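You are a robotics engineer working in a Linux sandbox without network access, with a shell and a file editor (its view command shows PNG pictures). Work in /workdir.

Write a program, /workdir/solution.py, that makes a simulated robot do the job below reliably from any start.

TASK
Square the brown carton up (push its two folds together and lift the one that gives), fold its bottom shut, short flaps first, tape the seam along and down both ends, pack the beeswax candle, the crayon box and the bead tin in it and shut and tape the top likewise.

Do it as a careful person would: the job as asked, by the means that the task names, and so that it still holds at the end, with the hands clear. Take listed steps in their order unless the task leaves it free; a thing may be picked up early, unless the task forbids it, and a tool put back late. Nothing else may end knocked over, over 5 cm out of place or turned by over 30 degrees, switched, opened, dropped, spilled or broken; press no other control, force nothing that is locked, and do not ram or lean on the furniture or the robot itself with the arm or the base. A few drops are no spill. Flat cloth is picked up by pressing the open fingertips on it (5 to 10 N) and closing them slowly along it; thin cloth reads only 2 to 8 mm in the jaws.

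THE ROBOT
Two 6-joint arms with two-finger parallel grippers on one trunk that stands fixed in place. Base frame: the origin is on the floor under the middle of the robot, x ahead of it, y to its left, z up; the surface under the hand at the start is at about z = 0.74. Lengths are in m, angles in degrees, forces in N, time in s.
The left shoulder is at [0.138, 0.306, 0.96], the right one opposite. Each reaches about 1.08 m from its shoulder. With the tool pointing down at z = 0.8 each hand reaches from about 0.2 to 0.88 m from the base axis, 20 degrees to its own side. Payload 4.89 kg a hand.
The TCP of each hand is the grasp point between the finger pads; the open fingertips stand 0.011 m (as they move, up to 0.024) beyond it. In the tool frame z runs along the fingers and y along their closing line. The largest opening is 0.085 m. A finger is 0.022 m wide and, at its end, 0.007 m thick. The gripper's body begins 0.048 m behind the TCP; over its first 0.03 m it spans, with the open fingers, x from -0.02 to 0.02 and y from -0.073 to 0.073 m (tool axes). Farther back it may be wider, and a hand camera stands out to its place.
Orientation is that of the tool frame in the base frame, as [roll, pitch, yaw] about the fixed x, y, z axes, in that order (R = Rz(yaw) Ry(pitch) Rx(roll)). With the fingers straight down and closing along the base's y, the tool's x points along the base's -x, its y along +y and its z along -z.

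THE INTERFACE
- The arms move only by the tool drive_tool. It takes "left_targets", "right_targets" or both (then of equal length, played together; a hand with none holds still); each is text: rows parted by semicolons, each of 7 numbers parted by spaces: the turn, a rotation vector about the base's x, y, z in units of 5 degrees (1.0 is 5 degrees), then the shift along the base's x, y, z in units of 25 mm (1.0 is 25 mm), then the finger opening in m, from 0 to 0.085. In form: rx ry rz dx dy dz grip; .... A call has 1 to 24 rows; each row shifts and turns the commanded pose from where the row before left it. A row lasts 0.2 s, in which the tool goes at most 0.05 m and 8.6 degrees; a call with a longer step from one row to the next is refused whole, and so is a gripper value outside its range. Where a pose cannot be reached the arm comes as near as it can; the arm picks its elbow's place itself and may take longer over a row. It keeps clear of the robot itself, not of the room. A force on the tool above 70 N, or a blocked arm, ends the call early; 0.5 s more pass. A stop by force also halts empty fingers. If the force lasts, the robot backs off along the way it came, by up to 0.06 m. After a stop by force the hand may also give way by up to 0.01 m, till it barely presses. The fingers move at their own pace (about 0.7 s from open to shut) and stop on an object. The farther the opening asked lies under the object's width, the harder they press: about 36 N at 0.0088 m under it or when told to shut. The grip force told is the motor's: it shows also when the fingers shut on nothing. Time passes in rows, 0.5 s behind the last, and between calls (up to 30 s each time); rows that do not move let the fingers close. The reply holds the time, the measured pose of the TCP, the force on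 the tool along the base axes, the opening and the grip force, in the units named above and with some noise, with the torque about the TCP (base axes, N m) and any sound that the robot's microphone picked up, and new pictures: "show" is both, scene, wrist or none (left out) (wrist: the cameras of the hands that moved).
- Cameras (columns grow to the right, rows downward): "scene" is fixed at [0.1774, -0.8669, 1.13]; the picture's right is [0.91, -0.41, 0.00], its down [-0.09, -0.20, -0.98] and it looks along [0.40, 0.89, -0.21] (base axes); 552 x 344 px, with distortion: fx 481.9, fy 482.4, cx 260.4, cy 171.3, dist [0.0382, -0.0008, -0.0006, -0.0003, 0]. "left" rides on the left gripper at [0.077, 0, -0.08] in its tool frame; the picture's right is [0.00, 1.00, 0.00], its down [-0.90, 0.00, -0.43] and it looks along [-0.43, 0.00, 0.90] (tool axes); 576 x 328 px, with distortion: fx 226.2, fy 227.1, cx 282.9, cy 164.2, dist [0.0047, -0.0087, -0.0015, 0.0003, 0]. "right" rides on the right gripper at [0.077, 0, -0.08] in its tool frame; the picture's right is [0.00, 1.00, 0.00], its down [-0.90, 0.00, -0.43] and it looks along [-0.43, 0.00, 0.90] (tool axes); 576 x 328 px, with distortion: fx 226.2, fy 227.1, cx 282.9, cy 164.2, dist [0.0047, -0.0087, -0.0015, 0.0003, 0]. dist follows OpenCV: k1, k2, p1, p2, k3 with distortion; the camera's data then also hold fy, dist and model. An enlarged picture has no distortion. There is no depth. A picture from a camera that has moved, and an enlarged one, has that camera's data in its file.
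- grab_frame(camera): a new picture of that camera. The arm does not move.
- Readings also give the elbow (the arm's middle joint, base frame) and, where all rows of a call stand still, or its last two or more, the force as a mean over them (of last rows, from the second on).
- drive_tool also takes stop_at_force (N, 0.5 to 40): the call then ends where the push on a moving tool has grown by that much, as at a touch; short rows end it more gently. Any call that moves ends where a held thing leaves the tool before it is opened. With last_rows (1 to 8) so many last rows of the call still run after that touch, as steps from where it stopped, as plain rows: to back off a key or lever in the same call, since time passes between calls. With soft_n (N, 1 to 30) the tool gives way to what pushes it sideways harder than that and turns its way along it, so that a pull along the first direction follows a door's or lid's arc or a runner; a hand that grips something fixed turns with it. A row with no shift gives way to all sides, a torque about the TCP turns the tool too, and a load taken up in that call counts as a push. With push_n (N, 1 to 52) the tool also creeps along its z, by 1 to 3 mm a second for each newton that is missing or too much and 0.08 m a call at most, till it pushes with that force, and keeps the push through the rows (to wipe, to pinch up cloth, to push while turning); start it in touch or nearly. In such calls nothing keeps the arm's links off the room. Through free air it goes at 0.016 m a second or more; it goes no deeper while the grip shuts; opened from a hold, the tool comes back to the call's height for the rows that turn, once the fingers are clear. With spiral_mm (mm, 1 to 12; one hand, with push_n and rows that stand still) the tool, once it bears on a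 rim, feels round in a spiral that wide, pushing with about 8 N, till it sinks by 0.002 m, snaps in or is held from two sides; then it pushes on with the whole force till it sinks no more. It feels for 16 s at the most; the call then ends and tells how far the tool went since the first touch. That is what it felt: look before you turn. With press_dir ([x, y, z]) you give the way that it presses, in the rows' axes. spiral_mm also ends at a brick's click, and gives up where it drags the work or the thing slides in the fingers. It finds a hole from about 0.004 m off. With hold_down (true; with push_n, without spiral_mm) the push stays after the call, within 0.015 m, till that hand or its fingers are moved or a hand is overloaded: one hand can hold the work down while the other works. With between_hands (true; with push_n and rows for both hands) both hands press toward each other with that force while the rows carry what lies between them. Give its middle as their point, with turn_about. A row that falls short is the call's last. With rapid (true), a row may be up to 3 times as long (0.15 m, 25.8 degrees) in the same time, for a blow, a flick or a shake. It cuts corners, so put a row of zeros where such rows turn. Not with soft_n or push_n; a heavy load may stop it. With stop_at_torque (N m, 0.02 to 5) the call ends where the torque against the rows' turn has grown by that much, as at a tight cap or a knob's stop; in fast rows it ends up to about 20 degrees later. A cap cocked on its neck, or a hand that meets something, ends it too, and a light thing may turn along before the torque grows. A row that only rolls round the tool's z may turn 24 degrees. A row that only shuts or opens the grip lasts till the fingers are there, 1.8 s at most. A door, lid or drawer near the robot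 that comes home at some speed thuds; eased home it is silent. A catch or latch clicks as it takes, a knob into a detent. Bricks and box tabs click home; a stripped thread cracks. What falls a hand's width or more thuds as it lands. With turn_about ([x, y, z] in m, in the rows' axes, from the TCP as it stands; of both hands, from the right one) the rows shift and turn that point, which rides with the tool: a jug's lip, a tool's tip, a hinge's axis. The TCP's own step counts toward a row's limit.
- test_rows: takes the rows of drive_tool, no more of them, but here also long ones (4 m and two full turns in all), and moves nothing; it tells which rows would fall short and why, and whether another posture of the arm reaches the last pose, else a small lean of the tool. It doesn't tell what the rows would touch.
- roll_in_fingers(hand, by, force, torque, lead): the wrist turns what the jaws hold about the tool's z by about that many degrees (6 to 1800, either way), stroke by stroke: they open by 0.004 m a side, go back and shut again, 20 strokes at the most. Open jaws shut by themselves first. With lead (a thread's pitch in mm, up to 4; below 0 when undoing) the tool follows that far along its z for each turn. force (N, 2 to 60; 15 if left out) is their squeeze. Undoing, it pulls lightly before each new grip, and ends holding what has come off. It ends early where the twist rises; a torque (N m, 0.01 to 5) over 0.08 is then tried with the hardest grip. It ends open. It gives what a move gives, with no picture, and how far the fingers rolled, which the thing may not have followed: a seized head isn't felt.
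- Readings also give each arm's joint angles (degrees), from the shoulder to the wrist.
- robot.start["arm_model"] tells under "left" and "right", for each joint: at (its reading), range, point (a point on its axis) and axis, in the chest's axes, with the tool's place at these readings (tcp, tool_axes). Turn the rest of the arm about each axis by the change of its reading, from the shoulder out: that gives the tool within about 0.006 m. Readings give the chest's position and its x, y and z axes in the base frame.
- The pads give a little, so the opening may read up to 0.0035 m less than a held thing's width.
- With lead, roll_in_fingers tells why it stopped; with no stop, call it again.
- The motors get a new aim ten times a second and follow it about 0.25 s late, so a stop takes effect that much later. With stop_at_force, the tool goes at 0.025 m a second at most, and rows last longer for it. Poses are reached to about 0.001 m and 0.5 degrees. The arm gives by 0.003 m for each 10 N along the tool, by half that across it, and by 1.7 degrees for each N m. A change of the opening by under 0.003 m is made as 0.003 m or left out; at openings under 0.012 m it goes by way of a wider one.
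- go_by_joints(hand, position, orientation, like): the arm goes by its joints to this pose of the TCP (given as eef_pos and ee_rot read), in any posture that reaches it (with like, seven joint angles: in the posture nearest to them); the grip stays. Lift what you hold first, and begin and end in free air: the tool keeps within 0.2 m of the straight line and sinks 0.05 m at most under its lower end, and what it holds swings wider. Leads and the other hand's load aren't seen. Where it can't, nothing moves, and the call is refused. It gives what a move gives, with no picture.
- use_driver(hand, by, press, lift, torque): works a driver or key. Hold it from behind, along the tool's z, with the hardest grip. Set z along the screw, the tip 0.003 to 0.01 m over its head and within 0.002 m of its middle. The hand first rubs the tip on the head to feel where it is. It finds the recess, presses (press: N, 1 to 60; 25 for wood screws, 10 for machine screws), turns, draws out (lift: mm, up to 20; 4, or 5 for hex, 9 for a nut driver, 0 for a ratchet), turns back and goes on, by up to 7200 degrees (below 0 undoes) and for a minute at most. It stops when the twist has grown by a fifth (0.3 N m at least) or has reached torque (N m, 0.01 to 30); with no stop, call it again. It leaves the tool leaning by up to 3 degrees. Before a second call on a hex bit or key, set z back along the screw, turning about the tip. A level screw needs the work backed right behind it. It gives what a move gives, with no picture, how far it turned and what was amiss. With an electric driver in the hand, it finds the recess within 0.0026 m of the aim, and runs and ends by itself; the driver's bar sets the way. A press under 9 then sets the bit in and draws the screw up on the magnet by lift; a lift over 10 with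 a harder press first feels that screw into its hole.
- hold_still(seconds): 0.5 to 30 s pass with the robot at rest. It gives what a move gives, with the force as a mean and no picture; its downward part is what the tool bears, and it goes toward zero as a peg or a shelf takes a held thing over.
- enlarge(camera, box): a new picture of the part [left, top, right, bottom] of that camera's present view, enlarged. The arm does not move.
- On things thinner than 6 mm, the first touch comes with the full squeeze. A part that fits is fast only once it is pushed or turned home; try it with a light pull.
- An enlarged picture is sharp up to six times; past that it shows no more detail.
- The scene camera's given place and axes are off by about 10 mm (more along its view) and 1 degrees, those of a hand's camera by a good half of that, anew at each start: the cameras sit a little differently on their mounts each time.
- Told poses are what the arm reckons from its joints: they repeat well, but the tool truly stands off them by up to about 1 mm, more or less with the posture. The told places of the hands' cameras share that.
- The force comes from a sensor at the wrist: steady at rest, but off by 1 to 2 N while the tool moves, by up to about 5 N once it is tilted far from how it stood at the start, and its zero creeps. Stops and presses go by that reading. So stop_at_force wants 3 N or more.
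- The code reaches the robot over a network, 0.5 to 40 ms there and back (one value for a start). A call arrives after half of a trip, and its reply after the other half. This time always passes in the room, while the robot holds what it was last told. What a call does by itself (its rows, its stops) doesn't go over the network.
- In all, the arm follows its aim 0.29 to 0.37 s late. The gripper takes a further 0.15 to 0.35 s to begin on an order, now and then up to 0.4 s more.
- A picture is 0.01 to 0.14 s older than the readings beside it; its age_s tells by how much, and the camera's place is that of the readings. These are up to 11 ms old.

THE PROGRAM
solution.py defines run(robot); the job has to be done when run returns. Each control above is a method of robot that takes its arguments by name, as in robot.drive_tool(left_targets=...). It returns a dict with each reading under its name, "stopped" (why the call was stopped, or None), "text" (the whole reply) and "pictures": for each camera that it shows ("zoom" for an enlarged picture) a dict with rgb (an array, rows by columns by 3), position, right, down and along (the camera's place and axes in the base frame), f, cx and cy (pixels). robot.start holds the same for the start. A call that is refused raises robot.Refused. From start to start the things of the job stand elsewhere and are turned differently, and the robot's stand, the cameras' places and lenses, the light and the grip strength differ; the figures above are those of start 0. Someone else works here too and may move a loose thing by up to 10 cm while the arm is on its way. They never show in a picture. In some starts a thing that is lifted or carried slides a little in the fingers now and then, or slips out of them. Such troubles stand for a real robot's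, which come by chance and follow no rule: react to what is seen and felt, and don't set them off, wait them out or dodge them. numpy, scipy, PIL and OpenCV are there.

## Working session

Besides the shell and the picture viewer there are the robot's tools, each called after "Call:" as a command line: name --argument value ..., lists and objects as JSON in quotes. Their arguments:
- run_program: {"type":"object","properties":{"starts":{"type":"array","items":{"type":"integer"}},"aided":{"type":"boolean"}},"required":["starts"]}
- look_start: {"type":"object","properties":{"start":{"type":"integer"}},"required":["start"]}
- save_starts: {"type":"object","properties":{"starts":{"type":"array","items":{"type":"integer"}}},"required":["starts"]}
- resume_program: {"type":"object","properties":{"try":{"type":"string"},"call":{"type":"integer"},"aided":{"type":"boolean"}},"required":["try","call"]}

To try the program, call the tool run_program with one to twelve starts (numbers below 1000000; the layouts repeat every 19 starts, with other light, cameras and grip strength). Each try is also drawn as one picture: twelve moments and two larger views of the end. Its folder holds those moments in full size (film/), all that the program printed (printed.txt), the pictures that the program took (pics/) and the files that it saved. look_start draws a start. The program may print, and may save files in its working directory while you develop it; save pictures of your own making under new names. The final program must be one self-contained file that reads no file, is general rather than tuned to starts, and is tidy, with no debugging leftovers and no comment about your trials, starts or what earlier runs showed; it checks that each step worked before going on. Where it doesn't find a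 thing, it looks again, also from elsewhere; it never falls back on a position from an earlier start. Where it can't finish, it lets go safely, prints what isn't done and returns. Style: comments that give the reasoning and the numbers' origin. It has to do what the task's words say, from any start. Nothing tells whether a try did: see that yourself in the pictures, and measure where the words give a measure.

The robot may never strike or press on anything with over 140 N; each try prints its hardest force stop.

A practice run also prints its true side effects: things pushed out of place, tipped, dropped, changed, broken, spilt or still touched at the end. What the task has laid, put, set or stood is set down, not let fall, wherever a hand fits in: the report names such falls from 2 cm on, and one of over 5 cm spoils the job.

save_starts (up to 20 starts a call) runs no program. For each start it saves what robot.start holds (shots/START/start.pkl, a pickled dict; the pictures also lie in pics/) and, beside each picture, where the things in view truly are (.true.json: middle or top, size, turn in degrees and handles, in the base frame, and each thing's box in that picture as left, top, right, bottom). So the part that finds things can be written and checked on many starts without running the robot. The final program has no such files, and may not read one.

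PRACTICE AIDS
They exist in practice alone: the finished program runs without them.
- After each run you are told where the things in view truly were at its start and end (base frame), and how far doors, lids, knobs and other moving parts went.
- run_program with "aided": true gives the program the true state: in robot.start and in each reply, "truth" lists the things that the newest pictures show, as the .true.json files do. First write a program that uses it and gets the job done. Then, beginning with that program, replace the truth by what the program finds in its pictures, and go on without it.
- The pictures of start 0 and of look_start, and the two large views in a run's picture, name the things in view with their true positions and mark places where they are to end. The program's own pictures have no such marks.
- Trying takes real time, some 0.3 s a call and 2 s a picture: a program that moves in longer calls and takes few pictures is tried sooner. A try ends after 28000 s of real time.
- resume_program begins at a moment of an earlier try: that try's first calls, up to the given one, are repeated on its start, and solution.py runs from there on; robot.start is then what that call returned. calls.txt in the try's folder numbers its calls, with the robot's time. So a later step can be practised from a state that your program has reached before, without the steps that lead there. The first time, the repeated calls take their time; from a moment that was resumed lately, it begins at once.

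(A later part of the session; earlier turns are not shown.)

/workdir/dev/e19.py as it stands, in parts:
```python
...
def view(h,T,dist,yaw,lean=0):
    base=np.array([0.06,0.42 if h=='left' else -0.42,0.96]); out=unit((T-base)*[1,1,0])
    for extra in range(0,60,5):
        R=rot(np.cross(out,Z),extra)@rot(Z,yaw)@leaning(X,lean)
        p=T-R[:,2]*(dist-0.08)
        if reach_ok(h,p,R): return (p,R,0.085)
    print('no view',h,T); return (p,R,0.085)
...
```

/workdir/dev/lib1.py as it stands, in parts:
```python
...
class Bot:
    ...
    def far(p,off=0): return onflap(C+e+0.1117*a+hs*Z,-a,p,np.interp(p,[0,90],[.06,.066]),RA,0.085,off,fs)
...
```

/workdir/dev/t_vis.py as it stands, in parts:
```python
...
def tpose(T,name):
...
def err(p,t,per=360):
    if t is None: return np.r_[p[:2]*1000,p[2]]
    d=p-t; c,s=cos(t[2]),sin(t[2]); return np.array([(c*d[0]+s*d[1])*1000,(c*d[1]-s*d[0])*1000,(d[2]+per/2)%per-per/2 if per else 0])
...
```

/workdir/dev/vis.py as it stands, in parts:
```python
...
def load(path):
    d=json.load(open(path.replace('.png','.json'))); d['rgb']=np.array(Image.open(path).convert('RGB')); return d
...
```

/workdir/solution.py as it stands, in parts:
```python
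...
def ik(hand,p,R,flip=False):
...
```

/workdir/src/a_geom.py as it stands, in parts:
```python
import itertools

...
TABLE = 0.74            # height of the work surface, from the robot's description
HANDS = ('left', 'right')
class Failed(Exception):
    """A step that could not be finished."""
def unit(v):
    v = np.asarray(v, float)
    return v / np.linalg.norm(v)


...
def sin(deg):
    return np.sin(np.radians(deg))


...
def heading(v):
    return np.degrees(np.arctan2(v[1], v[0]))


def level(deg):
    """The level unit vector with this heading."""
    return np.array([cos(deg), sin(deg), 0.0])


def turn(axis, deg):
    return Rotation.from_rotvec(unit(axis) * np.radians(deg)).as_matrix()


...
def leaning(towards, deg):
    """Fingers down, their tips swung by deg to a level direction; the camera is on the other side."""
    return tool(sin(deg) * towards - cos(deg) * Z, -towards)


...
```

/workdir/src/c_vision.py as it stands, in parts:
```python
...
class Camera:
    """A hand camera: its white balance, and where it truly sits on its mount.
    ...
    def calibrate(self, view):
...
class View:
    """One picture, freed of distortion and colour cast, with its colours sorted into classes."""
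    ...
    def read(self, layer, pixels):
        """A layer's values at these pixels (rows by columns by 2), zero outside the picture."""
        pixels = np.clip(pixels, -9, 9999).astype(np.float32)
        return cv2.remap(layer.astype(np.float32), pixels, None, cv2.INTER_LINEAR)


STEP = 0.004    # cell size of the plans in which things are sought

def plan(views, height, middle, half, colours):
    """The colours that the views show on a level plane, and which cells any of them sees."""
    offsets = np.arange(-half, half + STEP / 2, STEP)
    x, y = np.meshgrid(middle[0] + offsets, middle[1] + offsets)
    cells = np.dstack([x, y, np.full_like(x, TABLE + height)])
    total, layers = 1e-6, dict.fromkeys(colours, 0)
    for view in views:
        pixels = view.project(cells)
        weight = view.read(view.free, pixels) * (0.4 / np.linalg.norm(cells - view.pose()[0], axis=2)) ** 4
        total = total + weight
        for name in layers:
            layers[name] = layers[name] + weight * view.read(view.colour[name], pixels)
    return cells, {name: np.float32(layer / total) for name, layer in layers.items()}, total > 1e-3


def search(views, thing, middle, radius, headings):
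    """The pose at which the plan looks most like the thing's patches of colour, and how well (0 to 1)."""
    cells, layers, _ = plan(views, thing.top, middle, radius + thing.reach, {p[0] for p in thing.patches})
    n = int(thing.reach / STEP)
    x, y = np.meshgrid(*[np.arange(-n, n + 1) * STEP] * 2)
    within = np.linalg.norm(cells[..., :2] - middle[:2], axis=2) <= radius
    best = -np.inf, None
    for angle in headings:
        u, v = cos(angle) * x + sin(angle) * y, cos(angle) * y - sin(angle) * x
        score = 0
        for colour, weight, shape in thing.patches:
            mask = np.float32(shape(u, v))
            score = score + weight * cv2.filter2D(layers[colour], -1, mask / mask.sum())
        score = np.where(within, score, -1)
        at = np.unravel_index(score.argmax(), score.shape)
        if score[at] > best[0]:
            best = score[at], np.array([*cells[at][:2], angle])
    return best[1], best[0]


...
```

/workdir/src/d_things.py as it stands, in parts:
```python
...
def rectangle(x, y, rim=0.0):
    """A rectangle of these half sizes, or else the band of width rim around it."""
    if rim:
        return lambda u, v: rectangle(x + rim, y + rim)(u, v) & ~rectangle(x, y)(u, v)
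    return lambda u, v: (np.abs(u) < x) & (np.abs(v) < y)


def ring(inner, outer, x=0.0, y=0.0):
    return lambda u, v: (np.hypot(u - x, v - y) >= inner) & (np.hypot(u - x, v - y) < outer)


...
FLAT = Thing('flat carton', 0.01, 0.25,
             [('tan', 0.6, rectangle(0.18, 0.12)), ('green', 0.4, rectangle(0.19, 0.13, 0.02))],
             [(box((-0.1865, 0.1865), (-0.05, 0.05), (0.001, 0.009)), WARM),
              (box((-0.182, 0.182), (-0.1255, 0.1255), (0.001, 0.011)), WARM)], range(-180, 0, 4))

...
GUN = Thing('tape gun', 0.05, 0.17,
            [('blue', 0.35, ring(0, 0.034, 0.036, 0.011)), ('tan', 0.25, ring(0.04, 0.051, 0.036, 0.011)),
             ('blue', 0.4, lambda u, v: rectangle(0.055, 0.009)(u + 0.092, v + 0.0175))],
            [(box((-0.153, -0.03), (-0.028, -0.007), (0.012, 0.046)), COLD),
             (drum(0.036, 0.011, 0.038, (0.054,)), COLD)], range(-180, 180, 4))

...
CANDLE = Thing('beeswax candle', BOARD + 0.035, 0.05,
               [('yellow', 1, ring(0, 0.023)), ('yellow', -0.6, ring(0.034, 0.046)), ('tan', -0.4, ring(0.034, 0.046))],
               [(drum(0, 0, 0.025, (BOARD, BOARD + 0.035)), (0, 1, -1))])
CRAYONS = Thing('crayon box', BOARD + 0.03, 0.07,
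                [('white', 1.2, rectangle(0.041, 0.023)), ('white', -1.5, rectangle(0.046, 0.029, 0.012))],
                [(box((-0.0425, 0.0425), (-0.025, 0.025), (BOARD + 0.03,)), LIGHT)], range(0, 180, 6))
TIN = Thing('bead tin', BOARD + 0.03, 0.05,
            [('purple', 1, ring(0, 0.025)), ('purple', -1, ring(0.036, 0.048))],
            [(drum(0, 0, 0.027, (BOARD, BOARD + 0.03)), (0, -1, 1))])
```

```bash
cd /workdir; cat > src/b_arm.py <<'EOF'

# ---------------------------------------------------------------- the arms
# Link lengths, offsets and joint ranges are those of robot.start['arm_model'].

SIDE = {'left': 1, 'right': -1}
BASE = {hand: np.array([0.06, 0.42 * side, 0.96]) for hand, side in SIDE.items()}


def posture(hand, p, R):
    """Elbow, wrist and roll angles for a tool pose, and the wrist's three joints; None beyond reach."""
    side, z = -SIDE[hand], R[:, 2]
    wrist = p - 0.242 * z
    w = wrist - BASE[hand]
    if np.hypot(w[0], w[1]) < 0.14:
        return None
    out = level(heading(w) - side * np.degrees(np.arcsin(0.134 / np.hypot(w[0], w[1]))))
    across = np.array([-out[1], out[0], 0])
    link = unit(np.cross(z, across) + 1e-9)
    r, h = (w - 0.1 * link) @ out, (w - 0.1 * link)[2]
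    bend = (r * r + h * h - 0.425 ** 2 - 0.392 ** 2) / (2 * 0.425 * 0.392)
    if abs(bend) > 1:
        return None
    elbow = np.arccos(bend)
    forearm = np.arctan2(r, h) - np.arctan2(0.392 * np.sin(elbow), 0.425 + 0.392 * bend) + elbow
    pitch = (np.degrees(forearm - np.arctan2(-link[2], link @ out)) + 76) % 360 - 76
    swing = np.degrees(np.arccos(np.clip(side * z @ across, -1, 1)))
    roll = np.degrees(np.arctan2(np.cross(R[:, 0], link) @ z, -link @ R[:, 0]))
    joints = [wrist, wrist - 0.1 * link, BASE[hand] + r * out + h * Z]
    return np.degrees(elbow), pitch, swing, roll, joints


def slack(hand, p, R):
    """How many degrees a pose keeps from the joints' ends, a stretched arm and a straight wrist."""
    angles = posture(hand, p, R)
    if angles is None:
        return -30 - 100 * abs(np.linalg.norm(p - 0.242 * R[:, 2] - BASE[hand]) - 0.5)
    elbow, pitch, swing, roll, _ = angles
    return min(elbow - 10, 2 * (158 - elbow), pitch + 60, 267 - pitch, swing - 5, 175 - swing, 172 - abs(roll))


def between(a, b, share):
    rotation = Rotation.from_matrix(b[1] @ a[1].T).as_rotvec()
    return a[0] + (b[0] - a[0]) * share, Rotation.from_rotvec(rotation * share).as_matrix() @ a[1]


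def apart(a, b):
    """Distance and angle between two poses."""
    return np.linalg.norm(b[0] - a[0]), np.degrees(Rotation.from_matrix(b[1] @ a[1].T).magnitude())


def rolled_way(hand, a, b, count=12):
    """Poses on the straight way from a to b along which the last joint turns evenly, not through its end."""
    ends = [posture(hand, *pose[:2]) for pose in (a, b)]
    axis = np.cross(a[1][:, 2], b[1][:, 2])
    swing = np.degrees(np.arctan2(np.linalg.norm(axis), a[1][:, 2] @ b[1][:, 2]))
    way = []
    for share in np.arange(1, count + 1) / count:
        p, R = a[0] + (b[0] - a[0]) * share, turn(axis + 1e-12, swing * share) @ a[1]
        here = posture(hand, p, R)
        if None in (here, *ends):
            return [(*between(a, b, k / count), b[2]) for k in range(1, count + 1)]
        way.append((p, R @ turn(Z, ends[0][3] + (ends[1][3] - ends[0][3]) * share - here[3]), b[2]))
    return way


class Arms:
    """Moves the hands through goals (position, orientation, opening) given in the base frame."""

    def __init__(self, robot):
        self.robot, self.reading = robot, robot.start
        self.aim = {hand: (*self.pose(hand), 0.085) for hand in HANDS}

    def pose(self, hand):
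        return (np.array(self.reading[hand + '_eef_pos']),
                Rotation.from_euler('xyz', self.reading[hand + '_ee_rot'], degrees=True).as_matrix())

    def force(self, hand):
        return np.array(self.reading[hand + '_ft_force'])

    def width(self, hand):
        return self.reading[hand + '_gripper_width']

    def take_pose(self, hand):
        self.aim[hand] = (*self.pose(hand), self.aim[hand][2])

    def move(self, speed=0.045, spin=8.0, rest=0, keep_on=True, **named):
        """Take the named hands through their goals in step, at most speed (m) and spin (degrees) a row.

        Other named arguments go to drive_tool. Returns 'touch', 'lost' or None. The robot also takes a
        thing that is merely pressed for one that is held; keep_on goes on when such a thing is left.
        """
        goals = {hand: named.pop(hand) for hand in HANDS if hand in named}
        goals = {hand: g if isinstance(g, list) else [g] for hand, g in goals.items()}
        count = max(map(len, goals.values()))
        left = [{hand: g[min(k, len(g) - 1)] for hand, g in goals.items()} for k in range(count)]
        left += left[-1:] * rest
        while left:
            rows, now = [], {hand: self.aim[hand] for hand in goals}
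            for k, goal in enumerate(left):
                steps = max(max(d / speed, angle / spin) for d, angle in (apart(now[h], goal[h]) for h in goals))
                steps = max(1, int(np.ceil(steps - 1e-6)))
                rows += [(k + (i == steps), {h: (*between(now[h], goal[h], i / steps), goal[h][2]) for h in goals})
                         for i in range(1, steps + 1)]
                now = goal
            rows = rows[:24]
            stopped = self.drive([row for _, row in rows], named)
            if not stopped:
                left = left[rows[-1][0]:]
            elif 'as much as was asked' in stopped:
                return 'touch'
            elif 'left the tool' not in stopped:
                raise Failed(stopped)
            elif not keep_on:
                return 'lost'
            else:
                row = re.search(r'row (\d+)', stopped)
                left = left[min(rows[int(row[1]) - 1 if row else -1][0], len(left) - 1):]

    def drive(self, rows, options):
        texts = {}
        for hand in rows[0]:
            lines = []
            for row in rows:
                (p0, R0, _), (p, R, opening) = self.aim[hand], row[hand]
                step = np.r_[np.degrees(Rotation.from_matrix(R @ R0.T).as_rotvec()) / 5, (p - p0) / 0.025, opening]
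                lines.append(' '.join(f'{v:.5f}' for v in step))
                self.aim[hand] = row[hand]
            texts[hand + '_targets'] = '; '.join(lines)
        self.reading = self.robot.drive_tool(**texts, **options)
        if self.reading['stopped']:         # a stop sets both hands' aims to where they are
            for hand in HANDS:
                self.take_pose(hand)
            return self.reading['stopped']
        for hand in rows[0]:
            if hand + ' hand out of reach' in self.reading['text'] and self.off_aim(hand):
                for other in rows[0]:
                    if other + ' hand out of reach' in self.reading['text']:
                        self.take_pose(other)
                return f'the {hand} hand does not reach its goal'

    def off_aim(self, hand):
        distance, angle = apart(self.pose(hand), self.aim[hand])
        return distance > 0.004 or angle > 1.5

    def travel(self, keep_on=True, **goals):
        """Like move, through free air, where a hand may have to turn far."""
        ways = {}
        for hand, goal in goals.items():
            stops = [self.aim[hand]] + (goal if isinstance(goal, list) else [goal])
            ways[hand] = []
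            for a, b in zip(stops, stops[1:]):
                way = [a] + rolled_way(hand, a, b)
                steps = np.cumsum([0] + [max(d / 0.045, angle / 8) for d, angle in map(apart, way, way[1:])])
                for at in np.linspace(0, steps[-1], int(steps[-1] * 1.05) + 2)[1:]:
                    k = min(np.searchsorted(steps, at, 'right'), len(way) - 1)
                    share = (at - steps[k - 1]) / max(steps[k] - steps[k - 1], 1e-9)
                    ways[hand].append((*between(way[k - 1], way[k], min(share, 1)), b[2]))
        return self.move(keep_on=keep_on, **ways)

    def set_opening(self, hand, opening):
        self.move(**{hand: (*self.aim[hand][:2], opening)}, rest=1)

EOF
sed -i 's/^import itertools$/import itertools\nimport re/' src/a_geom.py
python - <<'EOF'
import re
s=open('/workdir/src/c_vision.py').read()
s=s.replace("""    \"\"\"The colours that the views show on a level plane, and which cells any of them sees.\"\"\"""","""    \"\"\"The colours that the views show on a level plane: 1 there, -1 not there, 0 unseen.\"\"\"""")
s=s.replace("total, layers = 1e-6, dict.fromkeys(colours, 0)","total, layers = 1e-3, dict.fromkeys(colours, 0)")
s=s.replace("weight * view.read(view.colour[name], pixels)","weight * (2 * view.read(view.colour[name], pixels) - 1)")
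s=s.replace("for name, layer in layers.items()}, total > 1e-3","for name, layer in layers.items()}")
s=s.replace("cells, layers, _ = plan(","cells, layers = plan(")
s=s.replace("STEP = 0.004","STEP = 0.005")
open('/workdir/src/c_vision.py','w').write(s)
s=open('/workdir/src/d_things.py').read()
s=s.replace("[('yellow', 1, ring(0, 0.023)), ('yellow', -0.6, ring(0.034, 0.046)), ('tan', -0.4, ring(0.034, 0.046))]","[('yellow', 0.5, ring(0, 0.023)), ('yellow', -0.3, ring(0.034, 0.046)), ('tan', -0.2, ring(0.034, 0.046))]")
s=s.replace("[('white', 1.2, rectangle(0.041, 0.023)), ('white', -1.5, rectangle(0.046, 0.029, 0.012))]","[('white', 0.5, rectangle(0.041, 0.023)), ('white', -0.5, rectangle(0.046, 0.029, 0.012))]")
s=s.replace("[('purple', 1, ring(0, 0.025)), ('purple', -1, ring(0.036, 0.048))]","[('purple', 0.5, ring(0, 0.025)), ('purple', -0.5, ring(0.036, 0.048))]")
s=s.replace("range(-180, 180, 4))","range(-180, 180, 6))").replace("range(-180, 0, 4))","range(-180, 0, 5))")
open('/workdir/src/d_things.py','w').write(s)
EOF
cat > dev/t_start.py <<'EOF'
import sys; sys.argv=sys.argv[:1]; __name__='x'
exec(open('dev/t_vis.py').read())
for s in range(19):
    d=pickle.load(open(f'shots/{s}/start.pkl','rb')); T={}
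    for h in ('left','right','scene'): T.update({t['name']:t for t in json.load(open(f'shots/{s}/pics/000_{h}.true.json'))['things']})
    V=[View(d['pictures'][h],Camera(d['pictures'][h])) for h in HANDS]; o=f'{s:2}'
    for th,per in ((FLAT,180),(GUN,360),(CANDLE,0),(CRAYONS,180),(TIN,0)):
        p,sc=search(V,th,np.array([.7,0]),0.75,th.headings); e=err(p,tpose(T,th.name),per); o+=' | %4.0f %4.0f %3.0f %.2f'%(*e,sc)
    print(o)
EOF
python dev/t_start.py
```

```text
 0 |   -3   -5  -0 0.91 |   -2    7  -5 0.81 |   -8   -3   0 0.80 |   -7   -0   3 0.92 |  -16    1   0 0.94
 1 |    6   -4   4 0.87 |   -0    3 -10 0.56 |    2    1   0 0.67 |    8    3   2 0.65 |    6    1   0 0.81
 2 |    9   -6  -2 0.89 |  655 -260 -12 0.96 |  -10   -2   0 0.88 |   -8   -2   0 0.91 |   -8    5   0 0.97
 3 |   -1   -1   3 0.85 |    2    4 -11 0.98 |   -4    2   0 0.85 |   -6    4   1 0.88 |   -8    2   0 0.94
 4 |   -3   -1  -1 0.94 |   -2    4  -6 0.80 |   -4    3   0 0.85 |   -1    5   2 0.87 |   -2    1   0 0.96
 5 |    9   -9  -3 0.84 |  660 -265  -6 0.97 |  -13  -18   0 0.50 |  250 -105  76 0.71 |  -11    6   0 1.00
 6 |   -3   -3  -1 0.87 |  515 -200 -18 0.73 |   13   11   0 0.78 |    8    6   1 0.88 |   16    5   0 0.94
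 7 |   -5    0  -1 0.92 |   -0    9  -5 0.84 |   -3   -5   0 0.85 |  -12   -3  -4 0.83 |   -5    4   0 1.00
 8 |   -3   -4  -1 0.83 |    7   -2   0 0.82 |  -29    6   0 0.53 |  124 -479  82 0.61 |  -21   -3   0 0.78
 9 |   13   -3   6 0.81 |    0   -6  -5 0.51 |   16  -10   0 0.93 |    7   -5  -2 0.81 |   13  -16   0 0.65
10 |   -2   -0  -0 0.88 |  690 -220 -12 0.73 |    4    2   0 0.83 |   11    1  -3 0.85 |    4    4   0 0.93
11 |   -3   -5   1 0.82 |    2   -2  -4 0.97 |   -4    3   0 0.98 |    1    1  -2 0.80 |    4   -1   0 0.90
12 |   -0    1  -2 0.86 |    4   -6  -5 0.98 |   -2    6   0 0.98 |   -2    6  -1 0.90 |    2   -4   0 0.89
13 |   -4    5  -1 0.84 |    9   -2  -2 0.95 |   42 -298   0 0.27 |  -38 -450  45 0.71 |  -16   -3   0 0.90
14 |    1    7   5 0.90 |   11    0  -7 0.91 |    7    6   0 0.63 | -490  -72 -11 0.82 |    6    4   0 0.85
15 |    1   -2   0 0.93 |  605 -235 -18 1.00 |   -3   -2   0 0.93 |   -2    0   0 0.78 |   -6   -3   0 0.98
16 |   -3   -3   1 0.90 |   -0    3  -3 0.93 |    6    2   0 0.91 |    3   -4   0 0.90 |   10    2   0 0.95
17 |    7    2   2 0.77 |   -3    1  -6 0.80 |   -2    3   0 0.83 |    1    9   3 0.79 |   -3    1   0 0.81
18 |    1    3   3 0.81 |    3   -1  -3 0.96 |    4   -3   0 0.96 |    2    1  -3 0.86 |    1    4   0 0.97
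```

```bash
cd /workdir; cat > src/e_look.py <<'EOF'

# ---------------------------------------------------------------- finding things

class Eyes:
    """Takes the hands' cameras to where they see a thing, and measures it."""

    def __init__(self, robot, arms):
        self.robot, self.arms = robot, arms
        self.cameras = {hand: Camera(robot.start['pictures'][hand]) for hand in HANDS}
        self.first = [View(robot.start['pictures'][hand], self.cameras[hand]) for hand in HANDS]
        self.facing = 0.0       # heading in which the hands look over the table

    def look(self, hand):
        if self.arms.off_aim(hand) and np.linalg.norm(self.arms.force(hand)) < 3:
            self.arms.take_pose(hand)       # the aim has drifted at a stop
        return View(self.robot.grab_frame(camera=hand)['pictures'][hand], self.cameras[hand])

    def viewpoint(self, hand, pose, height, distance, turned=0.0, lean=0.0):
        """A pose from which the part of the picture above the fingers shows a place from this distance."""
        target = np.array([pose[0], pose[1], TABLE + height]) - 0.02 * level(self.facing + turned)
        inward = np.cross((target - BASE[hand]) * [1, 1, 0], Z)
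        options = []
        for extra in range(0, 61, 5):       # a far place is seen at a slant
            R = turn(inward, extra) @ leaning(level(self.facing + turned), lean)
            options.append((target - (distance - 0.08) * R[:, 2], R, 0.085))
        return max(options, key=lambda o: min(slack(hand, *o[:2]), 15))

    def survey(self):
        """Find the carton, the gun and the goods roughly, and calibrate both cameras on the way."""
        views = list(self.first)
        starts = {hand: self.arms.pose(hand)[0] for hand in HANDS}
        self.facing = heading(np.cross(starts['left'] - starts['right'], Z))
        for shift in (-0.04 * X, 0.12 * X, 0.2 * Y, -0.2 * Y):
            self.arms.travel(**{hand: self.viewpoint(hand, starts[hand] + shift, 0, 0.5) for hand in HANDS})
            views += [self.look(hand) for hand in HANDS]
            found = {t: search(views, t, sum(starts.values()) / 2, 0.75, t.headings) for t in (FLAT, GUN, TIN)}
            if all(score > 0.45 for _, score in found.values()):
                break
        else:
            raise Failed('the carton, the tape gun and the goods are not all to be seen')
        flat, gun, tin = (found[t][0] for t in (FLAT, GUN, TIN))
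        goods = search(views, CRAYONS, tin, 0.2, CRAYONS.headings)[0]
        self.facing = heading(goods - gun) - 90
        for turned, lean in ((60, 10), (-60, 0)):
            self.arms.travel(left=self.viewpoint('left', 0.6 * goods + 0.4 * flat, 0, 0.42, -turned, lean),
                             right=self.viewpoint('right', 0.65 * gun + 0.35 * flat, 0, 0.42, turned, lean))
            views += [self.look(hand) for hand in HANDS]
        self.arms.travel(left=self.viewpoint('left', goods, 0.03, 0.3),
                         right=self.viewpoint('right', gun - 0.03 * level(gun[2]), 0.03, 0.33))
        views += [self.look(hand) for hand in HANDS]
        self.arms.travel(left=self.viewpoint('left', flat, 0, 0.4))
        views.append(self.look('left'))
        for view in views:
            view.camera.calibrate(view)
        return views, flat, gun, goods

EOF
cat > dev/hook.py <<'EOF'

# ---- development hooks
import pickle
np.set_printoptions(precision=4,suppress=True,linewidth=170)
class Spy:
    def __init__(s,robot): s.r=robot; s.start=robot.start; s.Refused=robot.Refused; s.pics=[]; s.truth={}; s.n=0; s.t=0; s.note(robot.start,'start')
    def note(s,r,name):
        t=r.get('truth')
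        if t:
            if isinstance(t,dict): t=t.get('things',t)
            for k in t: s.truth[k['name']]=k
        for c,p in r.get('pictures',{}).items():
            if c!='scene': s.pics.append(dict(p,cam=c,n=s.n,tag=name,truth={k['name']:k for k in t or []}))
        s.t=r.get('time_s',s.t)
        for l in r['text'].split('\n'):
            if l.startswith('heard') or 'out of reach' in l: print('   ',s.n,l[:200])
        if r.get('stopped'): print('   ',s.n,r['stopped'][:80])
    def __getattr__(s,name):
        def f(**kw):
            r=getattr(s.r,name)(**kw); s.n+=1; s.note(r,name); return r
        return f
    def dump(s): pickle.dump(dict(pics=s.pics,truth=s.truth),open('survey.pkl','wb'))
EOF
cat > dev/e20.py <<'EOF'
def run(robot):
    spy=Spy(robot); arms=Arms(spy); eyes=Eyes(spy,arms)
    try: eyes.survey()
    finally: spy.dump()
EOF
cat > mk.sh <<'EOF'
#!/bin/bash
cd /workdir; cat src/*.py "$@" > solution.py; python -m py_compile solution.py
EOF
chmod +x mk.sh; ./mk.sh dev/hook.py dev/e20.py; python - <<'EOF'
exec(''.join(open('/workdir/src/'+f).read() for f in ('a_geom.py','b_arm.py')))
import sys; sys.path.insert(0,'/workdir/dev'); import kin
for h in HANDS:
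    p=np.array([.6,.1,.9]); R=turn(Z,30)@leaning(unit(X+Y),30)
    print(kin.ik(h,p,R)[0],posture(h,p,R)[:4],posture(h,p,R@turn(Z,10))[3])
    a=(p,R,.08); b=(p+.1,turn(Z,150)@R,.08); w=rolled_way(h,a,b); print([round(posture(h,*x[:2])[3]) for x in w],apart(w[-1],b))
EOF
```

```text
[ 29.12969718  31.27943288  89.34530287 112.60223047 119.00413947
 106.20793628] (np.float64(89.34530287692661), np.float64(112.60223055022647), np.float64(119.00413947455337), np.float64(-106.20793617075438)) -96.20793617075438
[-86, -65, -45, -24, -4, 16, 37, 57, 78, 98, 119, 139] (np.float64(0.0), np.float64(9.04885901964361e-11))
[ 26.48154222  33.24088113  94.80751514 148.97647715  68.00136081
 -44.40663703] (np.float64(94.80751513467513), np.float64(148.9764771792854), np.float64(68.00136080714638), np.float64(-44.40663699115327)) -34.40663699115327Traceback (most recent call last):
  File "<stdin>", line 6, in <module>
TypeError: 'NoneType' object is not subscriptable
```

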